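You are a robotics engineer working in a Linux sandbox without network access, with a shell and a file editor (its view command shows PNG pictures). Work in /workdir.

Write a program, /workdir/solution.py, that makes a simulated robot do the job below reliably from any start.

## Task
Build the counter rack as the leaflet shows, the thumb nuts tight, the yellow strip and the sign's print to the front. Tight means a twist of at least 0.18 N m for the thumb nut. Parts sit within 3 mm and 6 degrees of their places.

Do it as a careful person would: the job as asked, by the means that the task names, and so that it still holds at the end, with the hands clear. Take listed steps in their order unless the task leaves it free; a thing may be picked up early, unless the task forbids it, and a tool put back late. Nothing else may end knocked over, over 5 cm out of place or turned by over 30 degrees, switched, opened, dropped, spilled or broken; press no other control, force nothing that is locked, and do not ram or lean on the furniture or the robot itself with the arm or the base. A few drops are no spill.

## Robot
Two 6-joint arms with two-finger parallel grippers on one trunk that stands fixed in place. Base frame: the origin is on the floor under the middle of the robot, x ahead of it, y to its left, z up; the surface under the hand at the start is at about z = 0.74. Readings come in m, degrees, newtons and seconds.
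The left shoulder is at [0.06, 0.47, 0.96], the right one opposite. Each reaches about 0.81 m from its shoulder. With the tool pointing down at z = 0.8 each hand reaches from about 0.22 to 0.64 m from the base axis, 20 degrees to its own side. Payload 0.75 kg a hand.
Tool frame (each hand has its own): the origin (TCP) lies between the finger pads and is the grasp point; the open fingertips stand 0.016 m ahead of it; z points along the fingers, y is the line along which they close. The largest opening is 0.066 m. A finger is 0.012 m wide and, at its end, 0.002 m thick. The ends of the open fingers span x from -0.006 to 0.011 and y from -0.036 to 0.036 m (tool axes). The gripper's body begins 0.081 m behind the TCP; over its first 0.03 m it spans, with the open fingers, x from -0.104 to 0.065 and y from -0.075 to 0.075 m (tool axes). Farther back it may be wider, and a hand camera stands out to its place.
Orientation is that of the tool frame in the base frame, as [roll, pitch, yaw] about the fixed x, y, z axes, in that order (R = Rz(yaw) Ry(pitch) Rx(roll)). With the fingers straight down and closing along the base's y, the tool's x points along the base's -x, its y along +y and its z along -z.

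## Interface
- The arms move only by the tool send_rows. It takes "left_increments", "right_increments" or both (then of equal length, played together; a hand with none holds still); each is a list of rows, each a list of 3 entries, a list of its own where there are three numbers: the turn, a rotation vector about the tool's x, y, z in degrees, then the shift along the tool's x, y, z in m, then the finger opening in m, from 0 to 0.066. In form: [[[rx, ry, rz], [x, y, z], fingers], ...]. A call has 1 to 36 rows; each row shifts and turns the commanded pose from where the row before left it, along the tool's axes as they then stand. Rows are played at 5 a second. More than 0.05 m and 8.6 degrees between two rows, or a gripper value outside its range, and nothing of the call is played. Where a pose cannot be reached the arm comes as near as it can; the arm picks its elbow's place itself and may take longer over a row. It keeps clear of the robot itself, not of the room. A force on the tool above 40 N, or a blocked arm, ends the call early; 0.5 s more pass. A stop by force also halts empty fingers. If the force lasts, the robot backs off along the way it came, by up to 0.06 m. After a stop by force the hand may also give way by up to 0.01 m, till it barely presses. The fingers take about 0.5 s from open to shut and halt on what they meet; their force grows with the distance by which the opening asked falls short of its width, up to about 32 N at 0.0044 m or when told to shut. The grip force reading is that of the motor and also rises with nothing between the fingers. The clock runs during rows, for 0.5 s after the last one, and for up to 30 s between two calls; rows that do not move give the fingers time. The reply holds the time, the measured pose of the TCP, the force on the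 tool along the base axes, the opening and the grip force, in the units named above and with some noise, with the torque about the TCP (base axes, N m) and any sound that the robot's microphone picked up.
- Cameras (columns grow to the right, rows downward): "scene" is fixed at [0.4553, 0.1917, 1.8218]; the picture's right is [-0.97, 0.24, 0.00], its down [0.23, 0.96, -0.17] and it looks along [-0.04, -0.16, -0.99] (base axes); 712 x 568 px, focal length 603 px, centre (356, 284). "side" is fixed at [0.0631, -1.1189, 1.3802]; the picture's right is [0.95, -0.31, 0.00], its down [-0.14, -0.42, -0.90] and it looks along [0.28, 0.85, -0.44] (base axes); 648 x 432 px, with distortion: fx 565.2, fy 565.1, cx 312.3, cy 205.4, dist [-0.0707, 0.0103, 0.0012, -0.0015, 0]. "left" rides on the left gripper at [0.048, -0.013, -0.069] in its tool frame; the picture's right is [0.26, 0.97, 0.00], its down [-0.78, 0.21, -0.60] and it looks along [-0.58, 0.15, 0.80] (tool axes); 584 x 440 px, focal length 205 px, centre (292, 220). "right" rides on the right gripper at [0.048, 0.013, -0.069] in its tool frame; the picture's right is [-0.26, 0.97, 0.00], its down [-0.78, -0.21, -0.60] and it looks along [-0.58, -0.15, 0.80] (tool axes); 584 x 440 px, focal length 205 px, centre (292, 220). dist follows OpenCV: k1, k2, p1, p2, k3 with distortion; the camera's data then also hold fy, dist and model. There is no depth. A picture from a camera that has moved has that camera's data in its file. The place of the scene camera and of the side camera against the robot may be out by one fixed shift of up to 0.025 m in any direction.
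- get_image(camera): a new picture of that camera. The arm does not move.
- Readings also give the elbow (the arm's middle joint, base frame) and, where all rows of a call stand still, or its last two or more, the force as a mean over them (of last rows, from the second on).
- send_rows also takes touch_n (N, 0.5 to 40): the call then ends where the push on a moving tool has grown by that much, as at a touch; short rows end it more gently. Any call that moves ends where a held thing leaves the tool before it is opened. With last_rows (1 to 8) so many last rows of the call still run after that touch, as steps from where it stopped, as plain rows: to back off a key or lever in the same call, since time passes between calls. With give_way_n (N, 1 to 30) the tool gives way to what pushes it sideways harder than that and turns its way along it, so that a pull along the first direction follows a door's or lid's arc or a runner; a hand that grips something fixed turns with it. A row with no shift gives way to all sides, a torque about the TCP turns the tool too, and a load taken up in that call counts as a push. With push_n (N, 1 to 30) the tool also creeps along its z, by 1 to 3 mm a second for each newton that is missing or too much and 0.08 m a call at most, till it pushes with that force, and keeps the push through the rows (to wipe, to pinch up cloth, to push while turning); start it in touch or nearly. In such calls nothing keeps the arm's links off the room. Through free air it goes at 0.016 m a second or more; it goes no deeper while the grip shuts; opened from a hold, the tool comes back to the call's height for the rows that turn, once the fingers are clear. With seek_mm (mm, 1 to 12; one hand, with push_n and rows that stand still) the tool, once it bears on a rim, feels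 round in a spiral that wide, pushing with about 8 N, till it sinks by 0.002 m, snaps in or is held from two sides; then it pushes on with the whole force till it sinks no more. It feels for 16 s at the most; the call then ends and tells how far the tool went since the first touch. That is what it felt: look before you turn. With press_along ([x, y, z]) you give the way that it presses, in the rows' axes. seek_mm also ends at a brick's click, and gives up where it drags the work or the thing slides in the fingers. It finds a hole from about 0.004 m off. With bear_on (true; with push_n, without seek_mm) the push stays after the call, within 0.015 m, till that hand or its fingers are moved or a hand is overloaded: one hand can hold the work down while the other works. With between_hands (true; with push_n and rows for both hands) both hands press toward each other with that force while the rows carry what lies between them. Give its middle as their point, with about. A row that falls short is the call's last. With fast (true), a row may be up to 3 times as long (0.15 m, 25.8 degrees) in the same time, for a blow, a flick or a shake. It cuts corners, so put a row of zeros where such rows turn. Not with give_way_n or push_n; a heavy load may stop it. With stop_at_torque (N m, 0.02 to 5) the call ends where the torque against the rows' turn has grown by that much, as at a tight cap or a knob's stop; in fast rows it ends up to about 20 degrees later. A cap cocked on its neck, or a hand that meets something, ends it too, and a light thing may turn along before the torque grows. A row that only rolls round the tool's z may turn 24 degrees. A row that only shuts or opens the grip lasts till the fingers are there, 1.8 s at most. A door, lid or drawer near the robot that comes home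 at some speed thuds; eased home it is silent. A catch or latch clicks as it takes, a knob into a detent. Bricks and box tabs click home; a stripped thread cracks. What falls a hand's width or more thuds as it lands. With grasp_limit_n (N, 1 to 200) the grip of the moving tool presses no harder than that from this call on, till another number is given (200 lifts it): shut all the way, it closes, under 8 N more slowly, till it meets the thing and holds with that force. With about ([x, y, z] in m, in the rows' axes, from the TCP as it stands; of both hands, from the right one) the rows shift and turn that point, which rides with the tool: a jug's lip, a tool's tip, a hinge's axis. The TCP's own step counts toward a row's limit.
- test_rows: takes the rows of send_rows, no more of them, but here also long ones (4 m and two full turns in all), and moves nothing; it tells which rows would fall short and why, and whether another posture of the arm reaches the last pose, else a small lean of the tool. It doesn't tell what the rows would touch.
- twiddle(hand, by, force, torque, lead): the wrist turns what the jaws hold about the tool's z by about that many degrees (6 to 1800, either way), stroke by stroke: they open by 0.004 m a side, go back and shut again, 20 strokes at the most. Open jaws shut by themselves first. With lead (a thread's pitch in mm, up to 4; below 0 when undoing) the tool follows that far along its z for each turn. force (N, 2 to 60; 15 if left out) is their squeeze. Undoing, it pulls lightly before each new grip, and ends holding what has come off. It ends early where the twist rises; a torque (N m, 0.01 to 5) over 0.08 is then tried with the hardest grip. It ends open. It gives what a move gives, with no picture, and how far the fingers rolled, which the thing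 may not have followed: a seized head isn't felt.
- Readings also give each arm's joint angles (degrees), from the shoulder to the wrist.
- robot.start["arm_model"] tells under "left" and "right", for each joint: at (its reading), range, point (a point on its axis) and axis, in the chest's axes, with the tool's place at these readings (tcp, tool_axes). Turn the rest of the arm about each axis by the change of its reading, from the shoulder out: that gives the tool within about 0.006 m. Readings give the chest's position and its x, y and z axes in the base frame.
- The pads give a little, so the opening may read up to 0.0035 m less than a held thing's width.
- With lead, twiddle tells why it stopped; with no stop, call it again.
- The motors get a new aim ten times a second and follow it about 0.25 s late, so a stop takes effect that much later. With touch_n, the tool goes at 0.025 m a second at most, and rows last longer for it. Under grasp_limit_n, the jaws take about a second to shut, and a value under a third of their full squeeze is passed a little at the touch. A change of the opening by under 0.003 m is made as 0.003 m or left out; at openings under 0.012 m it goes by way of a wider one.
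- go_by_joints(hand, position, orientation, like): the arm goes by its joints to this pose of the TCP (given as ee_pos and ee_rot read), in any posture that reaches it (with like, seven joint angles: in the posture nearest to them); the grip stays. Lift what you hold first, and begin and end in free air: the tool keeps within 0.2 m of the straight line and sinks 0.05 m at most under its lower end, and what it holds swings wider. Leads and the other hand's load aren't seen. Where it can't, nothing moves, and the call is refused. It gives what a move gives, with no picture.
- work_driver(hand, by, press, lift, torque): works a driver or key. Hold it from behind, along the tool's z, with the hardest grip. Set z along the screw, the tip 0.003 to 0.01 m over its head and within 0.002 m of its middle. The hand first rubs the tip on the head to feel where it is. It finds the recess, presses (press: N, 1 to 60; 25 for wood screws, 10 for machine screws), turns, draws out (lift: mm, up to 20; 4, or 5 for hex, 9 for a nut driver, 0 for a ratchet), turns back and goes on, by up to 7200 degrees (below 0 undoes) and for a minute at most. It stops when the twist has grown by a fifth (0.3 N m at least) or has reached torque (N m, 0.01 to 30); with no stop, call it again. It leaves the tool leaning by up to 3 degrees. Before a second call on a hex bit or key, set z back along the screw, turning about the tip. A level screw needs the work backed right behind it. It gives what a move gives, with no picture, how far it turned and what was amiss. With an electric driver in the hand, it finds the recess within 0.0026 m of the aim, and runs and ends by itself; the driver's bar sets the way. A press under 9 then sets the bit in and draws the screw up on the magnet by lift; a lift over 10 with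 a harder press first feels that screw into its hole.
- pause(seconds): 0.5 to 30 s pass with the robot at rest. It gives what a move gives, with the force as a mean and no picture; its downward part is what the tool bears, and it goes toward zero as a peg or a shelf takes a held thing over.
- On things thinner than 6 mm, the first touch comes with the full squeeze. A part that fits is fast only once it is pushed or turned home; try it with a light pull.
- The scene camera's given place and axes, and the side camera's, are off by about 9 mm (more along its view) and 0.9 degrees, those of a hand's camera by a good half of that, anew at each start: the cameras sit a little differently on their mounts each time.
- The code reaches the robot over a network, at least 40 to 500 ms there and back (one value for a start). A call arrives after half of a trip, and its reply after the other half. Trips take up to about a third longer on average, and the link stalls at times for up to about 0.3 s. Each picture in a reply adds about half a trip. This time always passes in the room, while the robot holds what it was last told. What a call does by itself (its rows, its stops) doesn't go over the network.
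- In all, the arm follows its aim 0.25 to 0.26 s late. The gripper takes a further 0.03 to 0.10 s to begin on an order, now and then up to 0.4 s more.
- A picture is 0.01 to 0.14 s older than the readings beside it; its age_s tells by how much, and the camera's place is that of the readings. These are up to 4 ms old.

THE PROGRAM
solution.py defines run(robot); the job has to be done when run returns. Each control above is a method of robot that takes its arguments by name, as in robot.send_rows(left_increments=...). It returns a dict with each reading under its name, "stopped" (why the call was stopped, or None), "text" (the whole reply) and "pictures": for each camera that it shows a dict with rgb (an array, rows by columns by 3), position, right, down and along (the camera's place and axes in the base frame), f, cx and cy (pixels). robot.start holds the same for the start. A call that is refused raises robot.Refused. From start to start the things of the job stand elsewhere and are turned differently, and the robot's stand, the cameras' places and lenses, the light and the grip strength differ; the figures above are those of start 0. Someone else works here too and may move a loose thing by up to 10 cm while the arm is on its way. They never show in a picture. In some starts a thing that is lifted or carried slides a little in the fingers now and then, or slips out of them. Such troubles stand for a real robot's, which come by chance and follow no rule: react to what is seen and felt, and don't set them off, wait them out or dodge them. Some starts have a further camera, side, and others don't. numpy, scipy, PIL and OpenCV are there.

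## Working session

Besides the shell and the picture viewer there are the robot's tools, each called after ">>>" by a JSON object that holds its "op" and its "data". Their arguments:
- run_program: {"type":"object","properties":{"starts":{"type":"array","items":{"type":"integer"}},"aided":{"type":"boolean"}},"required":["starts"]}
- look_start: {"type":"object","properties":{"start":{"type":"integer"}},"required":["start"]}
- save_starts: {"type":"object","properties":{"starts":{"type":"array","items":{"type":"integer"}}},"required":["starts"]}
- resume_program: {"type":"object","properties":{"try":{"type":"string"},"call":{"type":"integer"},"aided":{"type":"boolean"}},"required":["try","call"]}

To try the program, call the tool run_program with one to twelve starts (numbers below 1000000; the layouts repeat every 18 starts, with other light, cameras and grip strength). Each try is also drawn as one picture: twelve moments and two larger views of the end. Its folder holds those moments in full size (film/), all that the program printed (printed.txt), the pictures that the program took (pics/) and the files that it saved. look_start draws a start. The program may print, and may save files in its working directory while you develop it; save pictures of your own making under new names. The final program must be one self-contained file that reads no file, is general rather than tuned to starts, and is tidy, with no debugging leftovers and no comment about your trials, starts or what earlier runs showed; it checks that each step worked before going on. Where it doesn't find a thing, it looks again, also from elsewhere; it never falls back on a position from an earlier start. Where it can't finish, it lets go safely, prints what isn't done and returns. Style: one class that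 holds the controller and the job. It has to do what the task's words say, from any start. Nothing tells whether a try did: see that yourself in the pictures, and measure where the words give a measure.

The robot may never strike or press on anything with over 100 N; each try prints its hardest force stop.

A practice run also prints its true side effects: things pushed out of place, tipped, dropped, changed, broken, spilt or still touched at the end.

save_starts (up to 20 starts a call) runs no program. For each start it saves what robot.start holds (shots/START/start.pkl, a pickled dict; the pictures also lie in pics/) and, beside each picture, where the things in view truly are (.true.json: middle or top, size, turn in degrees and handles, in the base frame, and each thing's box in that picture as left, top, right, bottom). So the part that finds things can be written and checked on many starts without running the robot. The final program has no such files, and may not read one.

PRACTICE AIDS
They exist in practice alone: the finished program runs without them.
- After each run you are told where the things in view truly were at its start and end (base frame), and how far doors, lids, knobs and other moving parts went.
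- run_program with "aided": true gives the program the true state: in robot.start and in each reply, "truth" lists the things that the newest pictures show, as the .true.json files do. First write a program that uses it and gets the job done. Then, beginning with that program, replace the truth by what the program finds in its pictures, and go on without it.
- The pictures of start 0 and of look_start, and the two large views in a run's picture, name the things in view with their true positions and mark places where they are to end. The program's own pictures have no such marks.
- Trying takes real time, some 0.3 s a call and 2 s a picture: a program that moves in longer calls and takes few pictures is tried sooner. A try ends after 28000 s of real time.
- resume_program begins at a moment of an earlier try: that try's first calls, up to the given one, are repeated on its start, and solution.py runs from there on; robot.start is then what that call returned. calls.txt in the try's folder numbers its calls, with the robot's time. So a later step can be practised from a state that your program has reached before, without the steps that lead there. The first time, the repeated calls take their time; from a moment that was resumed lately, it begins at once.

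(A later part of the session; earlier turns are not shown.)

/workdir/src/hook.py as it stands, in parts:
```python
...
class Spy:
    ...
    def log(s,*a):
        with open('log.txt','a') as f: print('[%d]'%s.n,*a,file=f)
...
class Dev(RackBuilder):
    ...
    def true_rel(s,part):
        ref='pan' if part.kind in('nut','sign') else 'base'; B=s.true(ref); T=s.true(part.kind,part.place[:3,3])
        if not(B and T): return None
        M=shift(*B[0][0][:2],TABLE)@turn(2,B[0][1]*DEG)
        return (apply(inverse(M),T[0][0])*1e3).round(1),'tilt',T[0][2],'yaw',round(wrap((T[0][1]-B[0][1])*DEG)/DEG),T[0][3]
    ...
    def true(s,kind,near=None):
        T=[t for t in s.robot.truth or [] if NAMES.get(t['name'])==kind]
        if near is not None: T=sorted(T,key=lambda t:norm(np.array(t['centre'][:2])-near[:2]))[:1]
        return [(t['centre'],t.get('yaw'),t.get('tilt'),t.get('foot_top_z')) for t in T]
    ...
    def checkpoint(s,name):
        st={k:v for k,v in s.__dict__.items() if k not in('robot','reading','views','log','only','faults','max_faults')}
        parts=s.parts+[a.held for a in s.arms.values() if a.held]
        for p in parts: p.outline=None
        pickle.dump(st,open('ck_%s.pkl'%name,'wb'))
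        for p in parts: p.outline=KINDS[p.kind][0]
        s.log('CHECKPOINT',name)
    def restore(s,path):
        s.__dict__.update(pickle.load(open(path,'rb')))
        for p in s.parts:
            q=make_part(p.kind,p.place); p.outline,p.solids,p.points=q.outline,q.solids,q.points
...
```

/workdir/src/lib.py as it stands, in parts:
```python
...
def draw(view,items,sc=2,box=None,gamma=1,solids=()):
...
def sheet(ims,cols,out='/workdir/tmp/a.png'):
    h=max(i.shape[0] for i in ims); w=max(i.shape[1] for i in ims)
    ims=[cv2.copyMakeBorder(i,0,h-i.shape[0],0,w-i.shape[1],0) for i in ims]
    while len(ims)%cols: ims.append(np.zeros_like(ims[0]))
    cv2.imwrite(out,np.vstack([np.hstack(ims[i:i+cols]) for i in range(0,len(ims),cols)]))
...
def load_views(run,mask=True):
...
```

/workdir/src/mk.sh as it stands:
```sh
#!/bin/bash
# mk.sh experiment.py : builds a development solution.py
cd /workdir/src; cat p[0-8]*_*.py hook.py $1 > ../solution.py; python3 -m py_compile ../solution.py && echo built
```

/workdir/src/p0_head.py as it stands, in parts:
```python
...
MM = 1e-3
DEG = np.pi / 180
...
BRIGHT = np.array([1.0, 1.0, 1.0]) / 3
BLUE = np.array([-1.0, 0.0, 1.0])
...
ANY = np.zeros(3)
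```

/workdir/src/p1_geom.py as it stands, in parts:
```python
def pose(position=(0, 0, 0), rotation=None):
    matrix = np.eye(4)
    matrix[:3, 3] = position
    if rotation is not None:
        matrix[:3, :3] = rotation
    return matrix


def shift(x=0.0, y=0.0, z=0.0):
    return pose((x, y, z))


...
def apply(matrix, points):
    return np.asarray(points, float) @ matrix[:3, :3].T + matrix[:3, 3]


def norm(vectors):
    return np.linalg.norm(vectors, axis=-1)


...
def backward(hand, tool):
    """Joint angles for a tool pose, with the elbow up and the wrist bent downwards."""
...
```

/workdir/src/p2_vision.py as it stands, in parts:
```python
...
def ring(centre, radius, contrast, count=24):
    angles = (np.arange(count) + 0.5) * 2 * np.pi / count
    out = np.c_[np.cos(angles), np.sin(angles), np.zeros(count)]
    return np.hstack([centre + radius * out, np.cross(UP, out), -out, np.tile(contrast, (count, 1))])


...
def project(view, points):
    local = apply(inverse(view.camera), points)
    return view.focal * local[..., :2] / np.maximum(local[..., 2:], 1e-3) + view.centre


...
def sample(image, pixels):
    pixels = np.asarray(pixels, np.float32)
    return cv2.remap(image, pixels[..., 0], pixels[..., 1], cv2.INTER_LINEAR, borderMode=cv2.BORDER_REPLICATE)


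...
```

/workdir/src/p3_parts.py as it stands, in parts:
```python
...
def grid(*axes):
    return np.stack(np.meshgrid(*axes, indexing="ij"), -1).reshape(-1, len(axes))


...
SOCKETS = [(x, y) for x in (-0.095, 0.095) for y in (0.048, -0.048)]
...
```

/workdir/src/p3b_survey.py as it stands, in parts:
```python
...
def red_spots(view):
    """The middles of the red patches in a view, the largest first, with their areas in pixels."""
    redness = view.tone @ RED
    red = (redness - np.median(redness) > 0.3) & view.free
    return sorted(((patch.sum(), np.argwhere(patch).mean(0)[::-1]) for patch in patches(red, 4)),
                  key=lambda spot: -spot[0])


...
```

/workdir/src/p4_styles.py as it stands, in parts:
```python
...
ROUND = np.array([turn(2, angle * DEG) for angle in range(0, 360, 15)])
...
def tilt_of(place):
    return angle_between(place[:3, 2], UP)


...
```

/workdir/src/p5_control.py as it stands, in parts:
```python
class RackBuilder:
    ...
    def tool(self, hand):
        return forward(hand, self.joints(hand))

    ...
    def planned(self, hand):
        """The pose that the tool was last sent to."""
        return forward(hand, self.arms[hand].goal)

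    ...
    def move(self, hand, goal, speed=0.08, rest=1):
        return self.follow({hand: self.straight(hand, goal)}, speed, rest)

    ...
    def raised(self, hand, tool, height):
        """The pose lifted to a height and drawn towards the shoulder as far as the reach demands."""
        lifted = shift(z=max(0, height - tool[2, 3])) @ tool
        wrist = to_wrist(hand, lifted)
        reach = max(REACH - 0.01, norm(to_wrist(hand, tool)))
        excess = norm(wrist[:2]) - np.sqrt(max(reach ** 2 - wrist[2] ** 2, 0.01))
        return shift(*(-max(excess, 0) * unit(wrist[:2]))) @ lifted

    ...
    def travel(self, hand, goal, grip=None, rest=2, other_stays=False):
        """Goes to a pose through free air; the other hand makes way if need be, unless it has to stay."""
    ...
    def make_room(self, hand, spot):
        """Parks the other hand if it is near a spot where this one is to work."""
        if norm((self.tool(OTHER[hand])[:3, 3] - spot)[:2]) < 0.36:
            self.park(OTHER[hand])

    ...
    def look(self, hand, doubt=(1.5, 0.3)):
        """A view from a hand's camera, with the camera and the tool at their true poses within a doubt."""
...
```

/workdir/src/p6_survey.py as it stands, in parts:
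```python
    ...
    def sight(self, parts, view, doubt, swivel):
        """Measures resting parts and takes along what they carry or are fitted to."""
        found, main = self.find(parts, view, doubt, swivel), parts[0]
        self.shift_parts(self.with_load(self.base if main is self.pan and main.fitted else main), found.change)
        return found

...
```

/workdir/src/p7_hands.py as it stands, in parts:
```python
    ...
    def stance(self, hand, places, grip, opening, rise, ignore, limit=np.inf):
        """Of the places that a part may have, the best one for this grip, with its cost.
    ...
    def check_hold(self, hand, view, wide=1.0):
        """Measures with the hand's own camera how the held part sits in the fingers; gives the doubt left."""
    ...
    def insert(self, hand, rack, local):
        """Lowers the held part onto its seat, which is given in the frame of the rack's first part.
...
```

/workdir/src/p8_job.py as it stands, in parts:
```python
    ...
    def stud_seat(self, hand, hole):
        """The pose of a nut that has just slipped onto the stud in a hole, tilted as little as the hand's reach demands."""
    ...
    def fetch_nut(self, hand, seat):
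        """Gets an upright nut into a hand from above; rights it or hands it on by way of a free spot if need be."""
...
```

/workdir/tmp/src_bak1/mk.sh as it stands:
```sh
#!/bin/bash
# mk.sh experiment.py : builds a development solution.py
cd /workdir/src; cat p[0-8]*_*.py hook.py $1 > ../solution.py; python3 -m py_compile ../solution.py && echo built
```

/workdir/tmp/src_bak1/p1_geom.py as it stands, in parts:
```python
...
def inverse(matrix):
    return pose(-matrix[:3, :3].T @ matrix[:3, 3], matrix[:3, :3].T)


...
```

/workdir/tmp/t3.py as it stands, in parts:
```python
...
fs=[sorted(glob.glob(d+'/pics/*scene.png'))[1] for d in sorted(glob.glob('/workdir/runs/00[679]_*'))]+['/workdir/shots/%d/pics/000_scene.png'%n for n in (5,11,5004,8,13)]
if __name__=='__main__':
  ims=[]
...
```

View /workdir/runs/026_start14/v044_nut.jpg

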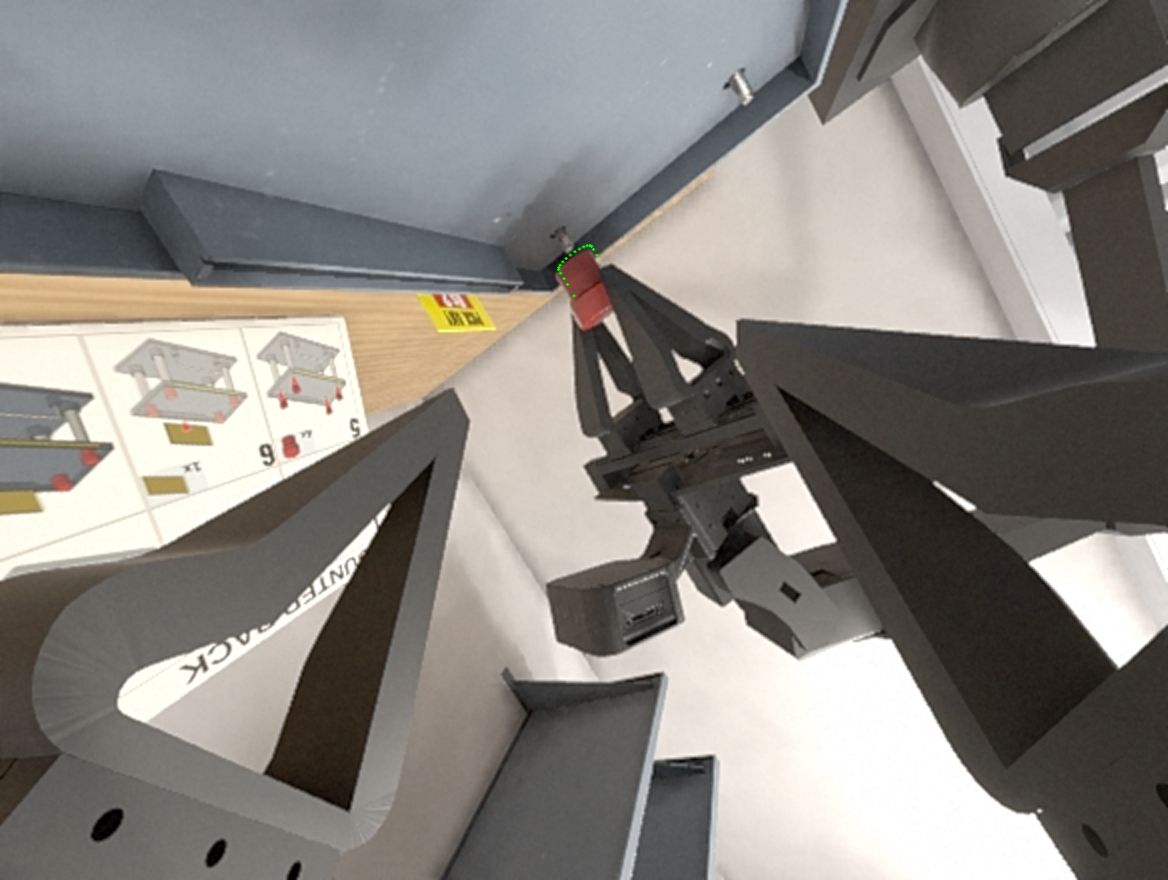

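View /workdir/runs/026_start14/v043_pan.jpg

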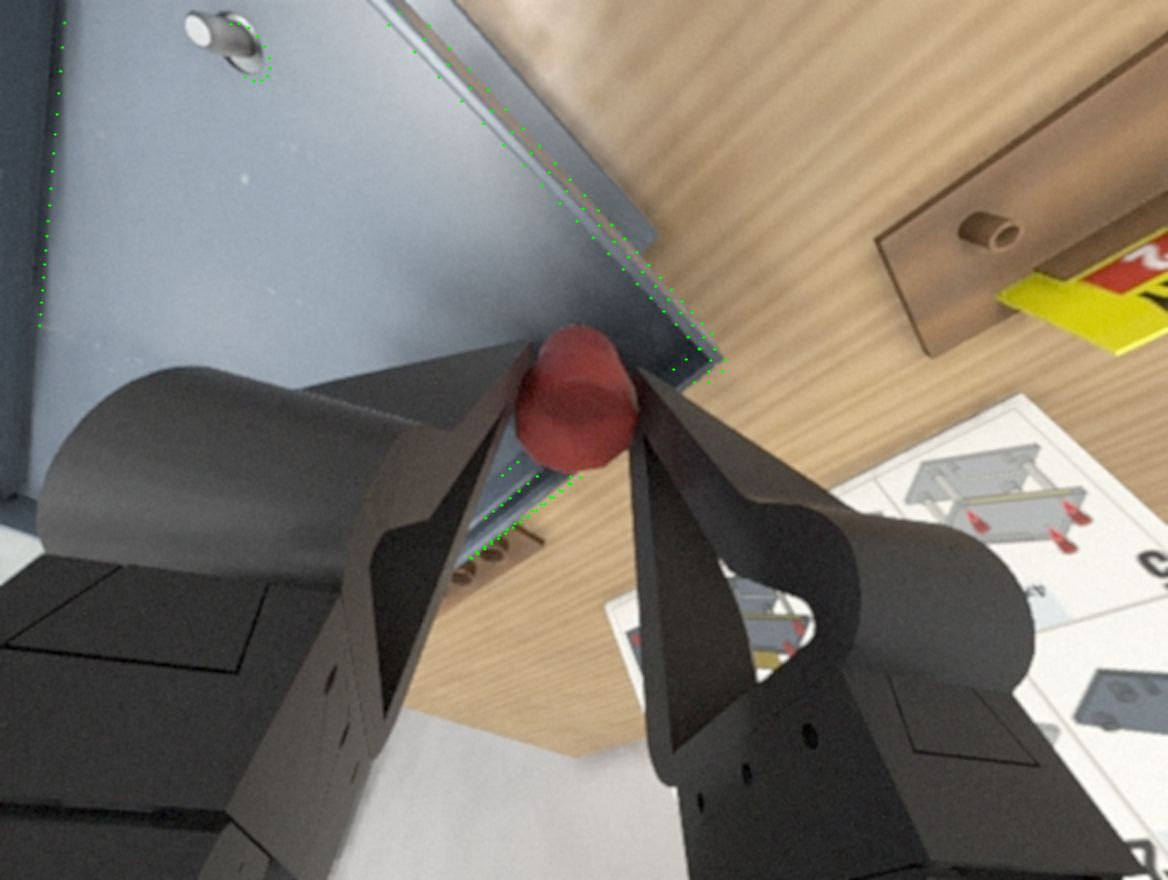

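```bash
cd /workdir/runs/026_start14; cat log.txt | cut -c1-230 | tail -n +121; cat ../../tools_m.py; cat ../../src/lib.py
```

```text
[216] miss nut [-0.3 -0.2  9.6 -0.3 -0.5 -0.1] TRUE (array([-95.8, -47.3, 177. ]), 'tilt', 2, 'yaw', -102, [0.9, 0.933])
[218]   fit left nut 22 0.96 strain 0.3 [ 0.1 -0.1  0.2 -0.1  0.1  0. ] sd [0.4 0.3 0.7]
[218]   fit left pan 192 0.67 strain 0.6 [ 0.4  0.6  0.3 -0.1 -0.   0.1] sd [0.1 0.1 0.1]
[219]   fit right pan 161 0.63 strain 0.9 [-0.3  0.4  0.  -0.  -0.1  0.1] sd [0.7 0.1 0.2]
[219]   fit right nut 7 0.39 strain 0.7 [ 0.   0.4  0.3  0.1  0.3 -0. ] sd [0.7 0.5 0.4]
[219] miss nut [-0.6 -2.   1.8 -0.9 -0.1 -0.1] TRUE (array([-95.8, -46.3, 169. ]), 'tilt', 3, 'yaw', -102, [0.893, 0.925])
[224]   regrip z [0.0006 0.0002 0.0335] F [-6.9, 9.1, -2.0] T 0.02 (array([-101.6,  -32.2,  157. ]), 'tilt', 79, 'yaw', -140, [0.876, 0.918])
[225] FAULT the fingers don't hold the nut ['fit_nut', 'tighten', 'regrip', 'regrip', 'check_grip']
[231] SURVEY edge 0.28 leaflet [0.7   0.124] [('base', [0, 7, 0, 0]), ('pan', [0, -3, -7, 1]), ('post board', [0.488, -0.158, 0.752]), ('sign board', [0.579, 0.402, 0.757]), ('nut', [-5, -3, -1]), ('nut', [-4, -4, -3]), ('nut', [-
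[235] nut examined True [0, -2, -2] tilt 88 [([0.318, 0.21, 0.897], 129.0, 81, [0.879, 0.915])]
[235] FAULT there is no grip for a nut ['fit_nut', 'start_nut', 'fetch_nut', 'move_nut']
[240] SURVEY edge 0.28 leaflet [0.7   0.124] [('base', [0, 4, 0, 0]), ('pan', [0, -6, -7, 1]), ('post board', [0.488, -0.158, 0.752]), ('sign board', [0.579, 0.402, 0.757]), ('nut', [-5, -3, -1]), ('nut', [-4, -4, -3]), ('nut', [0
[242]   fit left nut 4 0.11 strain 0.2 [-0.3 -0.5 -0.  -0.  -0.   0. ] sd [1.8 1.2 1.5]
[242] FAULT the nut isn't where it was ['fit_nut', 'reach_for']
[247] SURVEY edge 0.28 leaflet [0.7   0.124] [('base', [0, 6, 0, 0]), ('pan', [0, -4, -7, 1]), ('post board', [0.488, -0.158, 0.752]), ('sign board', [0.579, 0.402, 0.757]), ('nut', [-5, -3, -1]), ('nut', [-4, -4, -3]), ('nut', [-
[251] nut examined True [0, -2, -1] tilt 88 [([0.318, 0.21, 0.897], 129.0, 81, [0.879, 0.915])]
[251] FAULT there is no grip for a nut ['fit_nut', 'start_nut', 'fetch_nut', 'move_nut']
[256] SURVEY edge 0.28 leaflet [0.7   0.124] [('base', [0, 4, 0, 0]), ('pan', [0, -6, -7, 1]), ('post board', [0.488, -0.158, 0.752]), ('sign board', [0.579, 0.402, 0.757]), ('nut', [-5, -3, -1]), ('nut', [-4, -4, -3]), ('nut', [0
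[258]   fit left nut 2 0.06 strain 0.2 [-0.4 -0.5  0.   0.  -0.  -0. ] sd [1.8 1.5 1.5]
[258] FAULT the nut isn't where it was ['fit_nut', 'reach_for']
[258] CHECKPOINT nut2
[258] ===== clearing the hands t 1209.9 cpu 97
[259] CHECKPOINT clearingthehands
import cv2, numpy as np, sys
# montage: out cols scale files...
out=sys.argv[1]; cols=int(sys.argv[2]); sc=float(sys.argv[3]); ims=[]
for f in sys.argv[4:]:
    box=None
    if '@' in f: f,b=f.split('@'); box=[int(x) for x in b.split(',')]
    im=cv2.imread(f)
    if box: im=im[box[1]:box[3],box[0]:box[2]]
    im=cv2.resize(im,None,fx=sc,fy=sc,interpolation=cv2.INTER_CUBIC if sc>1 else cv2.INTER_AREA)
    cv2.putText(im,f.split('/')[-1][:-4],(4,14),0,0.5,(0,255,255),1)
    ims.append(im)
h=max(i.shape[0] for i in ims); w=max(i.shape[1] for i in ims)
ims=[cv2.copyMakeBorder(i,0,h-i.shape[0],0,w-i.shape[1],0) for i in ims]
while len(ims)%cols: ims.append(np.zeros_like(ims[0]))
cv2.imwrite(out,np.vstack([np.hstack(ims[i:i+cols]) for i in range(0,len(ims),cols)]))
import glob,pickle,json,time,sys
for _f in sorted(glob.glob('/workdir/src/p[0-4]*_*.py')): exec(open(_f).read())
np.set_printoptions(precision=4, suppress=True, linewidth=170)
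def read_pose(r,h): return pose(r[h+'_ee_pos'],Rotation.from_euler('xyz',r[h+'_ee_rot'],degrees=True).as_matrix())
def tw(M): t=to_twist(M); return np.r_[t[:3]*1e3,t[3:]/DEG].round(2)
def draw(view,items,sc=2,box=None,gamma=1,solids=()):
    im=(255*(view.rgb[...,::-1]/255.)**gamma).astype(np.uint8)
    im=cv2.resize(im,None,fx=sc,fy=sc,interpolation=cv2.INTER_CUBIC)
    for k,(outline,place) in enumerate(items):
        s,px,n=edges_in(view,outline,place,solids); ok=in_sight(view,px)
        col=[(0,255,0),(255,0,255),(0,255,255),(255,255,0)][k%4]
        for u in px[ok]: cv2.circle(im,tuple((((u+.5)*sc-.5)*16).round().astype(int)),14,col,-1,cv2.LINE_AA,4)
    if box is not None: im=im[max(0,int(box[1]*sc)):int(box[3]*sc),max(0,int(box[0]*sc)):int(box[2]*sc)]
    return im
import os
if os.path.exists('/workdir/tmp/a.png'): os.remove('/workdir/tmp/a.png')
def sheet(ims,cols,out='/workdir/tmp/a.png'):
    h=max(i.shape[0] for i in ims); w=max(i.shape[1] for i in ims)
    ims=[cv2.copyMakeBorder(i,0,h-i.shape[0],0,w-i.shape[1],0) for i in ims]
    while len(ims)%cols: ims.append(np.zeros_like(ims[0]))
    cv2.imwrite(out,np.vstack([np.hstack(ims[i:i+cols]) for i in range(0,len(ims),cols)]))
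def shape_fit(obs,make,par,free,widths=(4,3,3,2,2,1.5,1.5,1.5),prior=0.004):
    """obs: list of dict(view,key,extra); poses: shared by key -> (place,basis). make(par,extra)->outline"""
    obs,poses=obs; par=dict(par); keys=list(poses); st={k:np.zeros(poses[k][1].shape[1]) for k in keys}
    off={};n=len(free)
    for k in keys: off[k]=n; n+=len(st[k])
    p0=dict(par)
    for w in widths:
        H=np.eye(n); g=np.zeros(n); H[:len(free),:len(free)]/=prior**2; g[:len(free)]=[(p0[f]-par[f])/prior**2 for f in free]
        for k in keys: g[off[k]:off[k]+len(st[k])]=-st[k]
        stats=[]
        for o in obs:
            v=o['view']; place,B=poses[o['key']]; cur=place@from_twist(B@st[o['key']]); eye=apply(inverse(cur),v.camera[:3,3])
            S,vis=make(par,o.get('extra'),eye)
            s,px,nn=edges_in(v,lambda e:S,cur); ok=in_sight(v,px)&vis
            if not ok.any(): stats.append((0,0)); continue
            d,stg=find_edges(v,px[ok],nn[ok],s[ok,9:],w); J=[]
            f=lambda M,S_:((project(v,apply(M,S_[ok,:3]))-px[ok])*nn[ok]).sum(1)
            for fr in free:
                p2=dict(par); p2[fr]+=1e-6; J.append(f(cur,make(p2,o.get('extra'),eye)[0])/1e-6)
            for c in B.T: J.append(f(cur@from_twist(c*1e-4),S)/1e-4)
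            J=np.array(J).T; ns=max(.35,w/4); W=np.clip(stg/.06,0,1)**2/(ns*(1+(d/ns)**2))**2
            ix=np.r_[np.arange(len(free)),off[o['key']]+np.arange(B.shape[1])].astype(int)
            H[np.ix_(ix,ix)]+=J.T@(J*W[:,None]); g[ix]+=J.T@(W*d); stats.append((int(ok.sum()),int(((abs(d)<.8)&(stg>.025)).sum())))
        x=np.linalg.solve(H,g)
        for i,fr in enumerate(free): par[fr]+=x[i]
        for k in keys: st[k]+=x[off[k]:off[k]+len(st[k])]
    sd=np.sqrt(np.diag(np.linalg.inv(H)))
    print(' '.join('%s=%.2f(%.2f)'%(f,par[f]*1e3,sd[i]*1e3) for i,f in enumerate(free)))
    return par,{k:poses[k][0]@from_twist(poses[k][1]@st[k]) for k in keys},stats
def trace(run,hand,a,b):
    C=pickle.load(open(f'/workdir/runs/{run}/calls.pkl','rb')); cmd=None; out=[]
    for n,name,kw,r in C:
        if name=='go_by_joints' and kw['hand']==hand: cmd=pose(kw['position'],Rotation.from_euler('xyz',kw['orientation'],degrees=True).as_matrix())
        if name=='send_rows' and hand+'_increments' in kw and cmd is not None:
            for w,t,g in kw[hand+'_increments']: cmd=cmd@from_twist(np.r_[t,np.array(w)*DEG])
        if name!='get_image' and a<=n<=b: out.append((n,backward(hand,cmd)/DEG,backward(hand,read_pose(r,hand))/DEG,r))
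    return out
def load_views(run,mask=True):
    V=pickle.load(open(f'/workdir/runs/{run}/views.pkl','rb'))
    G=[n for n,name,kw,r in pickle.load(open(f'/workdir/runs/{run}/calls.pkl','rb')) if name=='get_image']
    files=sorted((f for f in glob.glob(f'/workdir/runs/{run}/pics/*.png') if '/000_' not in f),key=lambda f:int(f.split('/')[-1].split('_')[0]))
    files=dict(zip(G,files[len(files)-len(G):])); out=[]
    for d in V:
        f=files[d['n']]
        assert d['hand'] in f,(d['hand'],f)
        rgb=cv2.imread(f)[...,::-1]
        v=make_view(dict(rgb=rgb,f=d['focal'],cx=d['centre'][0]+.5,cy=d['centre'][1]+.5),d['camera'])
        v.__dict__.update({k:d[k] for k in d if k not in('camera','focal','centre')}); v.file=f
        if mask: mask_fingers(v,v.tool,v.opening)
        out.append(v)
    return out
NAMES={'rack base':'base','top pan':'pan','rack post':'post','thumb nut':'nut','wire guard':'guard','price sign':'sign'}
def layout(n):
    T={}
    for f in glob.glob(f'/workdir/shots/{n}/pics/*.true.json'):
        for t in json.load(open(f))['things']: T[(t['name'],tuple(t['centre']))]=t
    P=[]
    for t in T.values():
        k=NAMES.get(t['name'])
        if k: P.append(make_part(k,shift(t['centre'][0],t['centre'][1],t['centre'][2]-t['size'][2]/2 if k in('post','nut','guard','sign') else TABLE)@turn(2,t.get('yaw',0)*DEG)))
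    of=lambda k:[p for p in P if p.kind==k]
    Q=sorted(of('post'),key=lambda p:-p.place[1,3]); c=np.mean([p.place[:3,3] for p in Q],0)
    P.append(make_part('post board',shift(c[0],c[1],TABLE)@turn(2,heading(Q[-1].place[:3,3]-Q[0].place[:3,3]))@shift(y=-.045)))
    P.append(make_part('sign board',of('guard')[0].place@shift(0,.025,-.01)))
    x0=round((c[0]-.045-.038)/.05)*.05+.038; edge=x0-.208
    P.append(make_part('leaflet',shift(edge+.42,c[1]+.285,TABLE)@turn(2,-np.pi/2)))
    return P,edge
```

```bash
cd /workdir/tmp; cat > t20.py <<'E'
import sys; sys.path.insert(0,'/workdir/src')
from lib import *
V={v.n:v for v in load_views('026_start14')}
print(sorted(V))
ims=[]
for n in (32,134,212,39):
    v=V[n]; im=draw(v,[],sc=5,box=(240,110,340,210),gamma=.7); ims.append(im)
for n in (62,81,99,234):
    k=min(V,key=lambda m:abs(m-n)); v=V[k]
    a,p=red_spots(v)[0]; ims.append(draw(v,[],sc=5,box=(p[0]-50,p[1]-50,p[0]+50,p[1]+50),gamma=.7))
sheet(ims,4)
C=pickle.load(open('/workdir/runs/026_start14/calls.pkl','rb'))
for n,name,kw,r in C:
    if n in (42,45,137,140,214,217): print(n,name,r['left_ee_pos'],r['left_wrist_force'])
E
python3 t20.py
```

```text
[3, 8, 10, 18, 20, 22, 27, 30, 32, 33, 39, 40, 43, 44, 46, 47, 61, 63, 65, 71, 73, 80, 82, 84, 89, 91, 98, 100, 103, 110, 112, 120, 122, 124, 129, 132, 134, 135, 138, 139, 141, 142, 179, 185, 189, 197, 199, 201, 207, 210, 212, 213, 215, 216, 218, 219, 233, 235, 242, 249, 251, 258]
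42 send_rows [0.4023, 0.1965, 0.9279] [2.0, -1.9, 4.3]
45 send_rows [0.4038, 0.1951, 0.9199] [4.7, -3.2, 15.3]
137 send_rows [0.4003, 0.195, 0.9285] [1.9, -1.6, 4.9]
140 send_rows [0.4003, 0.1948, 0.9172] [2.7, -1.5, 8.6]
214 send_rows [0.3062, 0.1953, 0.9288] [0.6, -2.6, 4.6]
217 send_rows [0.3077, 0.194, 0.9211] [4.0, -4.3, 17.4]
```

View /workdir/tmp/a.png

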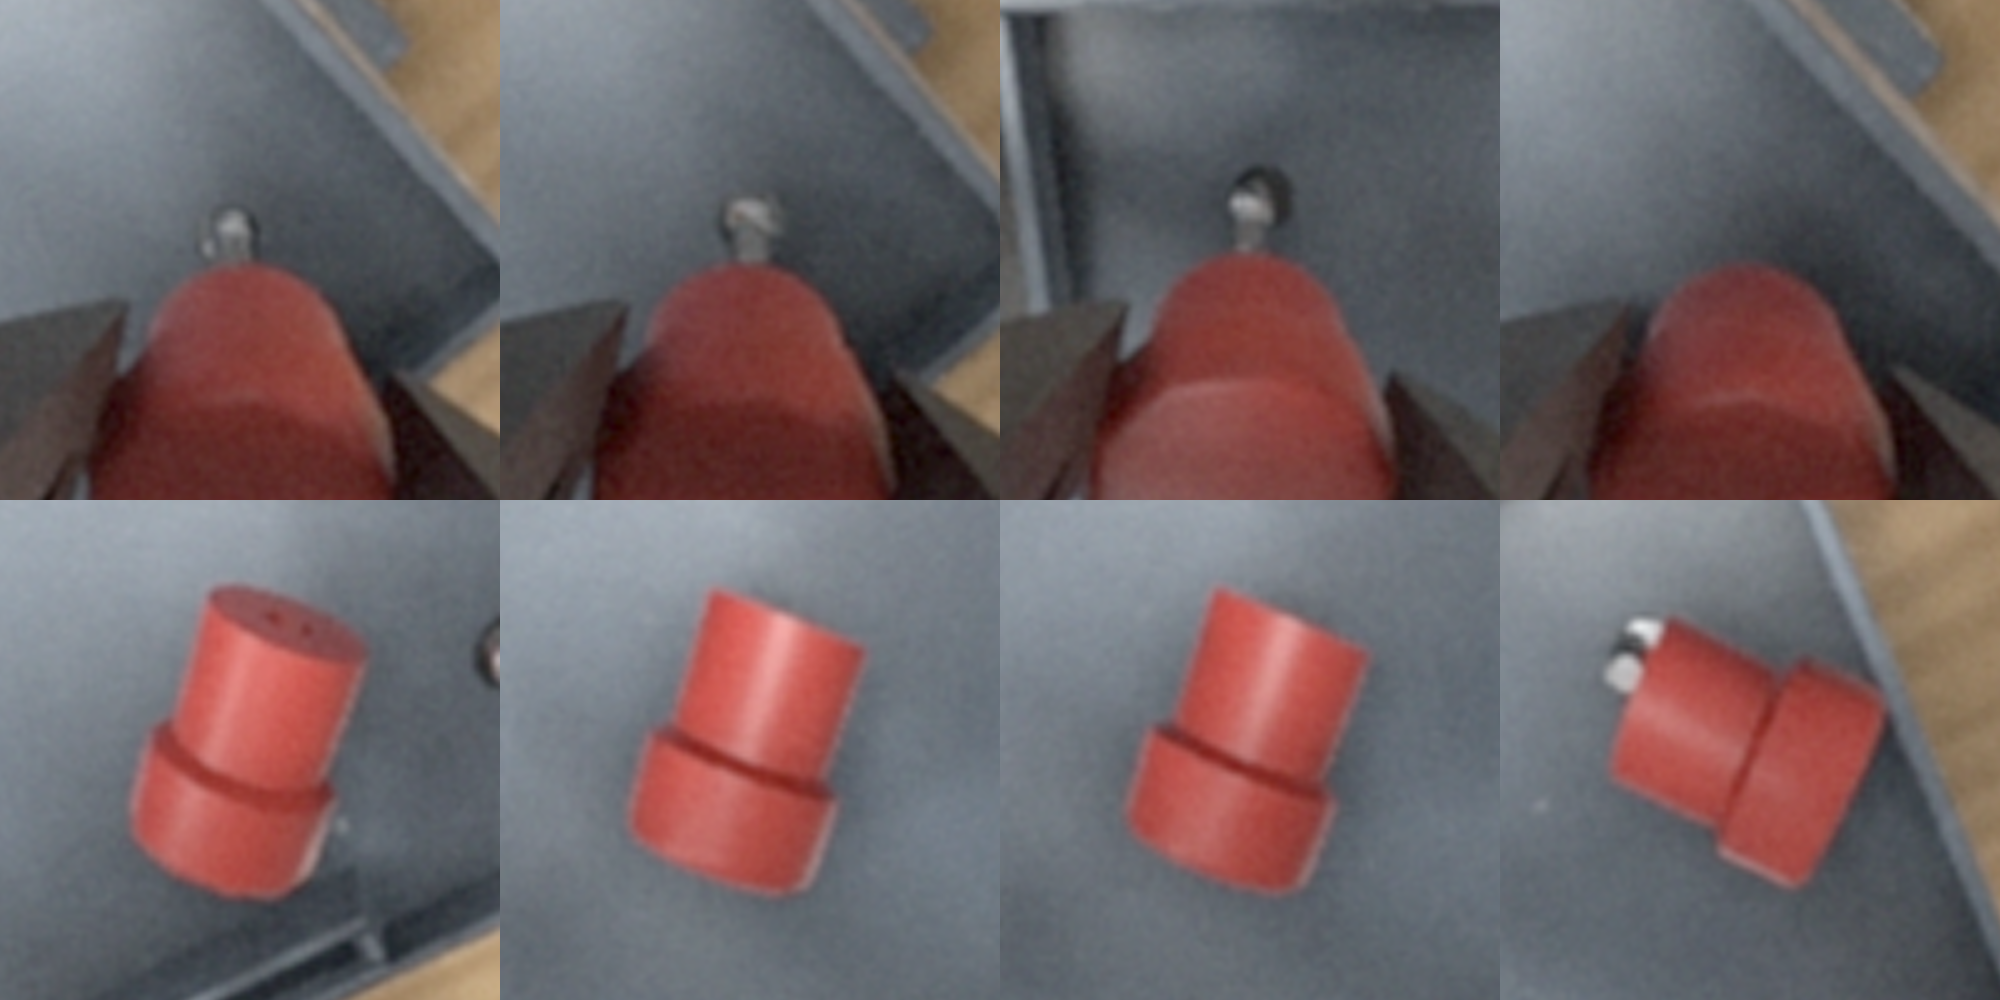

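```bash
cd /workdir/src; cat > xc.py <<'E'
def experiment(s):
    s.restore('/workdir/runs/025_start14/ck_thetoppan.pkl')
    hand='right'; arm=s.arms[hand]
    s.fetch_nut(hand,s.stud_seat(hand,s.pan.place@shift(*SOCKETS[3])))
    nut=arm.held
    for k in (3,2):
        seat=s.stud_seat(hand,s.pan.place@shift(*SOCKETS[k]))
        seat=s.stance(hand,seat@ROUND,inverse(arm.hold),0.042,0.008,[nut])[1]
        s.make_room(hand,seat[:3,3])
        def over(back,side,up): return shift(z=0.004+up)@seat@inverse(arm.hold)@shift(-back,side)
        s.log('seat',seat[:3,3],tilt_of(seat)/DEG,(backward(hand,over(0,0,0))/DEG).round())
        s.travel(hand,s.raised(hand,over(0,0,0),over(0,0,0.06)[2,3]))
        v=s.look(hand); s.check_hold(hand,v); s.sight([s.pan],v,4,1)
        seat=pose(s.stud_seat(hand,s.pan.place@shift(*SOCKETS[k]))[:3,3],seat[:3,:3])
        for back,up in ((0.03,0.04),(0.012,0.03),(0.02,0.012)):
            s.move(hand,s.raised(hand,over(back,0,0),over(back,0,up)[2,3])); s.look(hand)
        s.move(hand,over(0,0.007,0.012)); s.move(hand,over(0,0.007,0.004),0.03,rest=2)
        z0=s.tool(hand)[2,3]; start=s.planned(hand)
        for d in (2,4,6,8,10):
            s.move(hand,shift(z=-d*MM)@start,0.02,rest=2)
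            s.log('step',d,((s.tool(hand)-s.planned(hand))[:3,3]*1e3).round(1),'nut',((s.tool(hand)@arm.hold)[:3,3]*1e3).round(1),s.reading[hand+'_wrist_force'],s.reading.get(hand+'_mean force'))
            if s.tool(hand)[2,3]-(z0-d*MM)>1.5*MM: break
        s.look(hand); s.log(s.true_rel(nut),s.true('nut',seat[:3,3]),s.true('pan'),s.true('post',seat[:3,3]))
        s.move(hand,s.raised(hand,over(0.012,0,0),over(0.012,0,0.03)[2,3])); s.look(hand); s.log(s.true('pan'),s.true('post',seat[:3,3]))
    s.checkpoint('held')
E
./mk.sh xc.py
```

```text
built
```

>>> {"op": "resume_program", "data": {"try": "025_start14", "call": 276, "aided": true}}

```text
start 14: the program ran to its end; ended at 643 s after 44 calls; force stops 0; side effects: cr nut1 is still touched; picture: runs/027_start14/film.png
truly, at the start (base frame, m): rack base middle [0.488, 0.13, 0.759], turned -90.0 degrees; top pan middle [0.421, 0.465, 0.751], turned -87.0 degrees; rack post middle [0.533, -0.071, 0.819], turned -90.0 degrees; rack post middle [0.533, -0.127, 0.819], turned -90.0 degrees; rack post middle [0.533, -0.183, 0.819], turned -90.0 degrees; rack post middle [0.533, -0.239, 0.819], turned -90.0 degrees; wire guard middle [0.554, 0.407, 0.779], turned -93.0 degrees; price sign middle [0.607, 0.404, 0.787], turned -93.0 degrees; thumb nut middle [0.45, -0.048, 0.765], turned 50.0 degrees; thumb nut middle [0.448, -0.127, 0.765], turned 90.0 degrees; thumb nut middle [0.448, -0.183, 0.765], turned 90.0 degrees; thumb nut middle [0.448, -0.239, 0.765], turned 90.0 degrees; sign board middle [0.579, 0.406, 0.757], turned -93.0 degrees
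truly, at the end (base frame, m): rack base middle [0.352, 0.098, 0.759], turned -89.0 degrees; top pan middle [0.352, 0.097, 0.892], turned -89.0 degrees; rack post middle [0.398, 0.195, 0.825], turned 136.0 degrees; rack post middle [0.302, 0.192, 0.825], turned 32.0 degrees; rack post middle [0.402, 0.004, 0.825], turned -74.0 degrees; rack post middle [0.306, 0.002, 0.825], turned 1.0 degrees; wire guard middle [0.285, 0.096, 0.785], turned -89.0 degrees; price sign middle [0.607, 0.404, 0.787], turned -93.0 degrees; thumb nut middle [0.396, 0.006, 0.943], turned -25.0 degrees; thumb nut middle [0.448, -0.127, 0.765], turned 90.0 degrees; thumb nut middle [0.448, -0.183, 0.765], turned 90.0 degrees; thumb nut middle [0.448, -0.239, 0.765], turned 90.0 degrees; post board middle [0.488, -0.155, 0.752], turned -90.0 degrees; counter rack leaflet middle [0.798, 0.13, 0.873], turned -90.0 degrees
real 116 cpu 3 calls 44
```

```bash
cd /workdir/tmp; cut -c1-250 ../runs/027_start14/log.txt; cat > t20.py <<'E'
import sys; sys.path.insert(0,'/workdir/src')
from lib import *
V=load_views('027_start14')[2:]
ims=[]
for v in V:
    pan=[p for k,p in v.parts if k=='pan'][0]
    P=apply(pan,[(*s,0.012) for s in SOCKETS]); p=P[norm(P-v.tool[:3,3]).argmin()]; u=project(v,p)
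    im=draw(v,[],sc=6,box=(u[0]-27,u[1]-27,u[0]+27,u[1]+27),gamma=.7); cv2.putText(im,str(v.n),(4,14),0,.5,(0,255,255)); ims.append(im)
sheet(ims,6)
E
python3 t20.py
```

```text
[0] PICK nut right cost 0.2 lean 0 0 [ 45.  30. 109.  -0.  42.  15.] [ 62.  38.  59.  -0.  83. -58.] to [ 0.308  -0.0007  0.8884]
[3]   fit right nut 32 0.89 strain 0.3 [-0.9 -0.   0.2  0.   0.  -0. ] sd [0.4 0.2 0.9]
[6] settle right True 2 [-1.  -0.  -1.2] -> [-0.   0.4 -1.1] [0.3 0.1 0.1]
[10]   fit right nut 22 0.96 strain 1.4 [ 0.4  0.   1.4 -0.9 -1.7 -0. ] sd [0.4 0.3 0.8]
[10]   held [-1.1 -0.6 -2.5 -0.8  1.7  0. ] open 0.0264 [([0.348, -0.181, 0.775], -69.0, 1, [0.76, 0.791])]
[10] seat [ 0.308  -0.0007  0.8884] 0.00011459665254114654 [ 62.  37.  61.   1.  80. -58.]
[12]   fit right nut 22 0.96 strain 0.4 [-0.3  0.   0.1  0.3  0.4  0. ] sd [0.4 0.3 0.7]
[12]   fit right pan 257 0.75 strain 1.7 [-2.8 -3.4 -0.1  0.1 -0.4 -0.3] sd [0.1 0.1 0.2]
[21] step 2 [ 1.  -0.6 -3.3] nut [299.   -1.9 891.6] [2.1, 3.1, 3.1] [1.38, 3.77, 3.53]
[22] step 4 [ 1.  -0.6 -2.8] nut [299.   -1.9 890.1] [-0.9, -2.6, 3.8] [-0.66, -1.66, 3.8]
[23] step 6 [ 1.2  0.1 -0.9] nut [299.3  -1.1 890. ] [0.5, 1.8, 7.6] [0.65, 1.64, 7.87]
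[24] (array([ 99.1, -53.7, 169. ]), 'tilt', 1, 'yaw', 109, [0.894, 0.925]) [([0.301, -0.002, 0.909], 20.0, 1, [0.894, 0.925])] [([0.353, 0.098, 0.892], -89.0, 0, [0.881, 0.903])] [([0.306, 0.003, 0.825], 1.0, 0, [0.756, 0.894])]
[26] [([0.353, 0.098, 0.892], -89.0, 0, [0.881, 0.903])] [([0.306, 0.002, 0.825], 1.0, 0, [0.756, 0.894])]
[26] seat [0.4001 0.0044 0.8886] 6.000000001090309 [ 54.  45.  47.  -0.  81. -21.]
[28]   fit right nut 22 0.96 strain 0.6 [ 0.2 -0.1  0.3 -0.4  0.8  0. ] sd [0.4 0.3 0.7]
[28]   fit right pan 269 0.9 strain 1.1 [ 1.2  0.2  1.1  0.1  0.3 -0. ] sd [0.1 0.1 0.2]
[37] step 2 [-1.2  0.8 -2. ] nut [392.2   5.8 892.9] [9.2, 13.7, 2.4] [9.47, 14.36, 1.87]
[38] step 4 [-0.9  0.9 -0.2] nut [392.6   6.  892.7] [6.7, 8.8, 2.9] [7.0, 10.03, 2.85]
[39] step 6 [-1.8  0.2  0.5] nut [391.6   5.2 891.4] [-8.7, -12.5, -1.9] [-6.48, -10.08, -2.02]
[40] step 8 [-1.   1.7  0.9] nut [392.4   6.9 889.8] [1.3, 1.1, 6.6] [0.39, 0.95, 7.12]
[41] step 10 [-0.8  2.2  2.9] nut [392.7   7.5 889.8] [1.7, 2.2, 10.1] [2.42, 4.03, 11.08]
[42] (array([ 92.7,  37.4, 169. ]), 'tilt', 7, 'yaw', 64, [0.891, 0.926]) [([0.392, 0.006, 0.909], -25.0, 7, [0.891, 0.926])] [([0.353, 0.098, 0.892], -89.0, 0, [0.881, 0.903])] [([0.403, 0.005, 0.825], -74.0, 1, [0.756, 0.894])]
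[44] [([0.352, 0.097, 0.892], -89.0, 0, [0.881, 0.903])] [([0.402, 0.004, 0.825], -74.0, 0, [0.756, 0.894])]
[44] CHECKPOINT held
```

View /workdir/tmp/a.png

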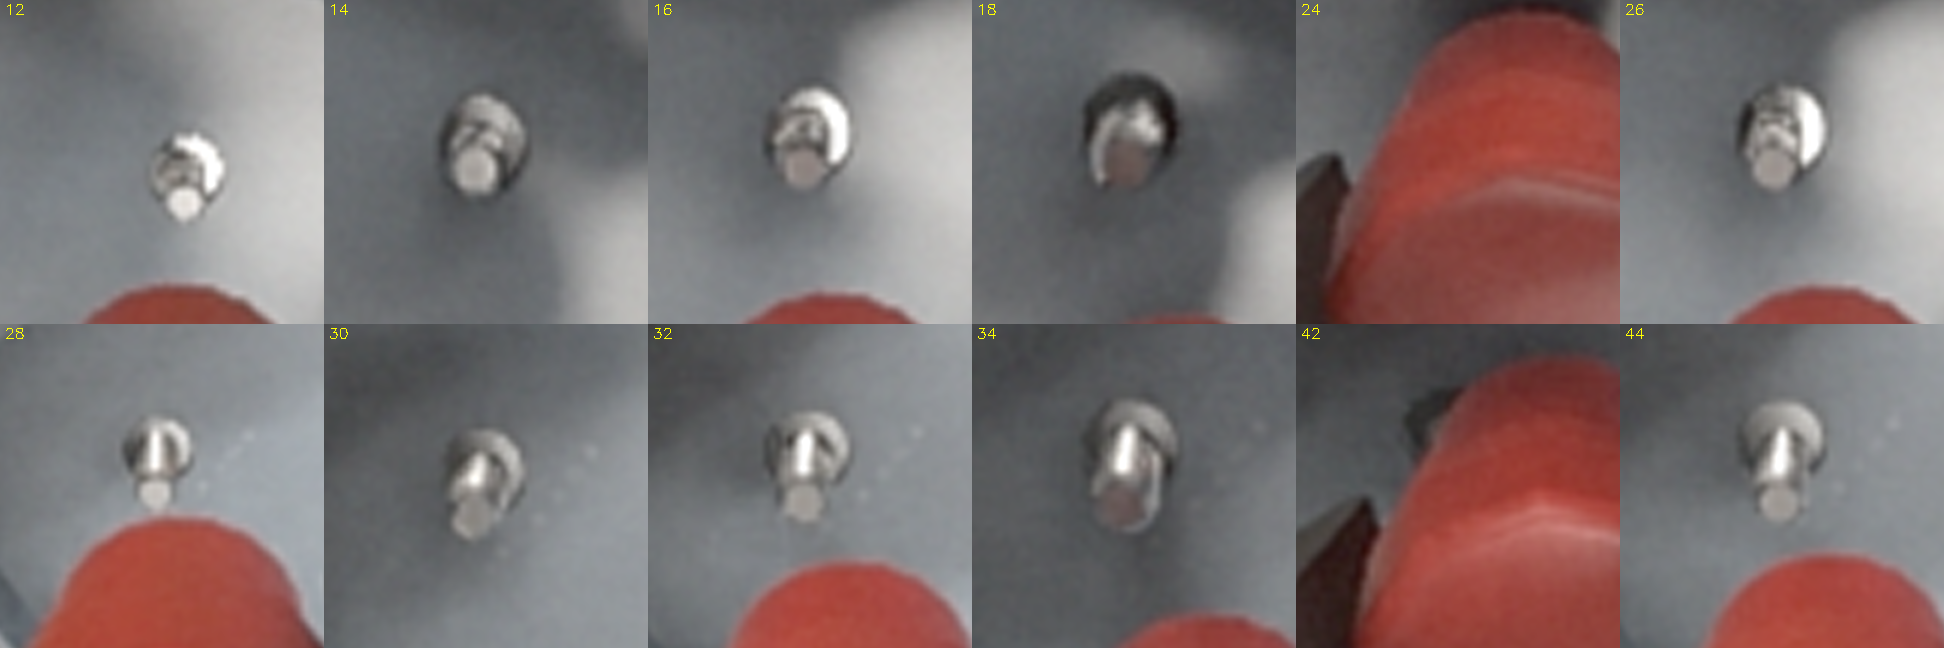

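```bash
cd /workdir/tmp; cat > t21.py <<'E'
import sys; sys.path.insert(0,'/workdir/src')
from lib import *
def stud_pixel(view, near):
    steps=np.arange(-4,4.01,0.1)*MM
    spots=near+grid(steps,steps,[0]); circle=ring(np.zeros(3),MM,ANY,16)[:,:3]
    core,inner,outer=(sample(view.tone@(BRIGHT-BLUE).astype(np.float32),project(view,spots[:,None]+r*circle)) for r in (0.6,1.6,3.0))
    score=np.tanh((inner-outer)/0.15).mean(1)-3*np.hstack([core,inner]).std(1)-(norm(spots-near)/0.01)**2
    b=score.argmax(); far=norm(spots-spots[b])>1.5*MM
    return spots[b],score[b],score[far].max()
if __name__=='__main__':
  V=load_views('027_start14')[2:]
  ims=[]
  for v in V:
    if v.n in (24,42): continue
    pan=[p for k,p in V[1 if v.n<27 else 7].parts if k=='pan'][0]
    P=apply(pan,[(*s,0.013) for s in SOCKETS]); p=P[norm(P-v.tool[:3,3]).argmin()]; u=project(v,p)
    q,sc,s2=stud_pixel(v,p); print(v.n,(q*1e3).round(1),((q-p)*1e3).round(1),round(sc,2),round(s2,2))
    im=draw(v,[(lambda e:ring(np.zeros(3),2.4*MM,ANY,10),pose(q))],sc=6,box=(u[0]-27,u[1]-27,u[0]+27,u[1]+27),gamma=.7); cv2.putText(im,str(v.n),(4,14),0,.5,(0,255,255)); ims.append(im)
  sheet(ims,5)
E
python3 t21.py
```

```text
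12 [304.5   2.7 892.9] [0.4 0.5 0. ] 0.76 0.05
14 [305.2   2.8 892.9] [1.1 0.6 0. ] 0.74 0.34
16 [305.3   2.6 892.9] [1.2 0.4 0. ] 0.62 0.02
18 [306.5   2.2 892.9] [2.4 0.  0. ] 0.28 0.16
26 [305.4   2.9 892.9] [1.3 0.7 0. ] 0.49 0.3
28 [401.1   3.7 893.3] [0.9 0.7 0. ] 0.61 0.28
30 [403.1   4.6 893.3] [2.9 1.6 0. ] 0.45 0.17
32 [401.8   3.7 893.3] [1.6 0.7 0. ] 0.64 0.23
34 [401.6   4.1 893.3] [1.4 1.1 0. ] 0.29 0.17
44 [401.3   3.7 893.3] [1.1 0.7 0. ] 0.54 0.2
```

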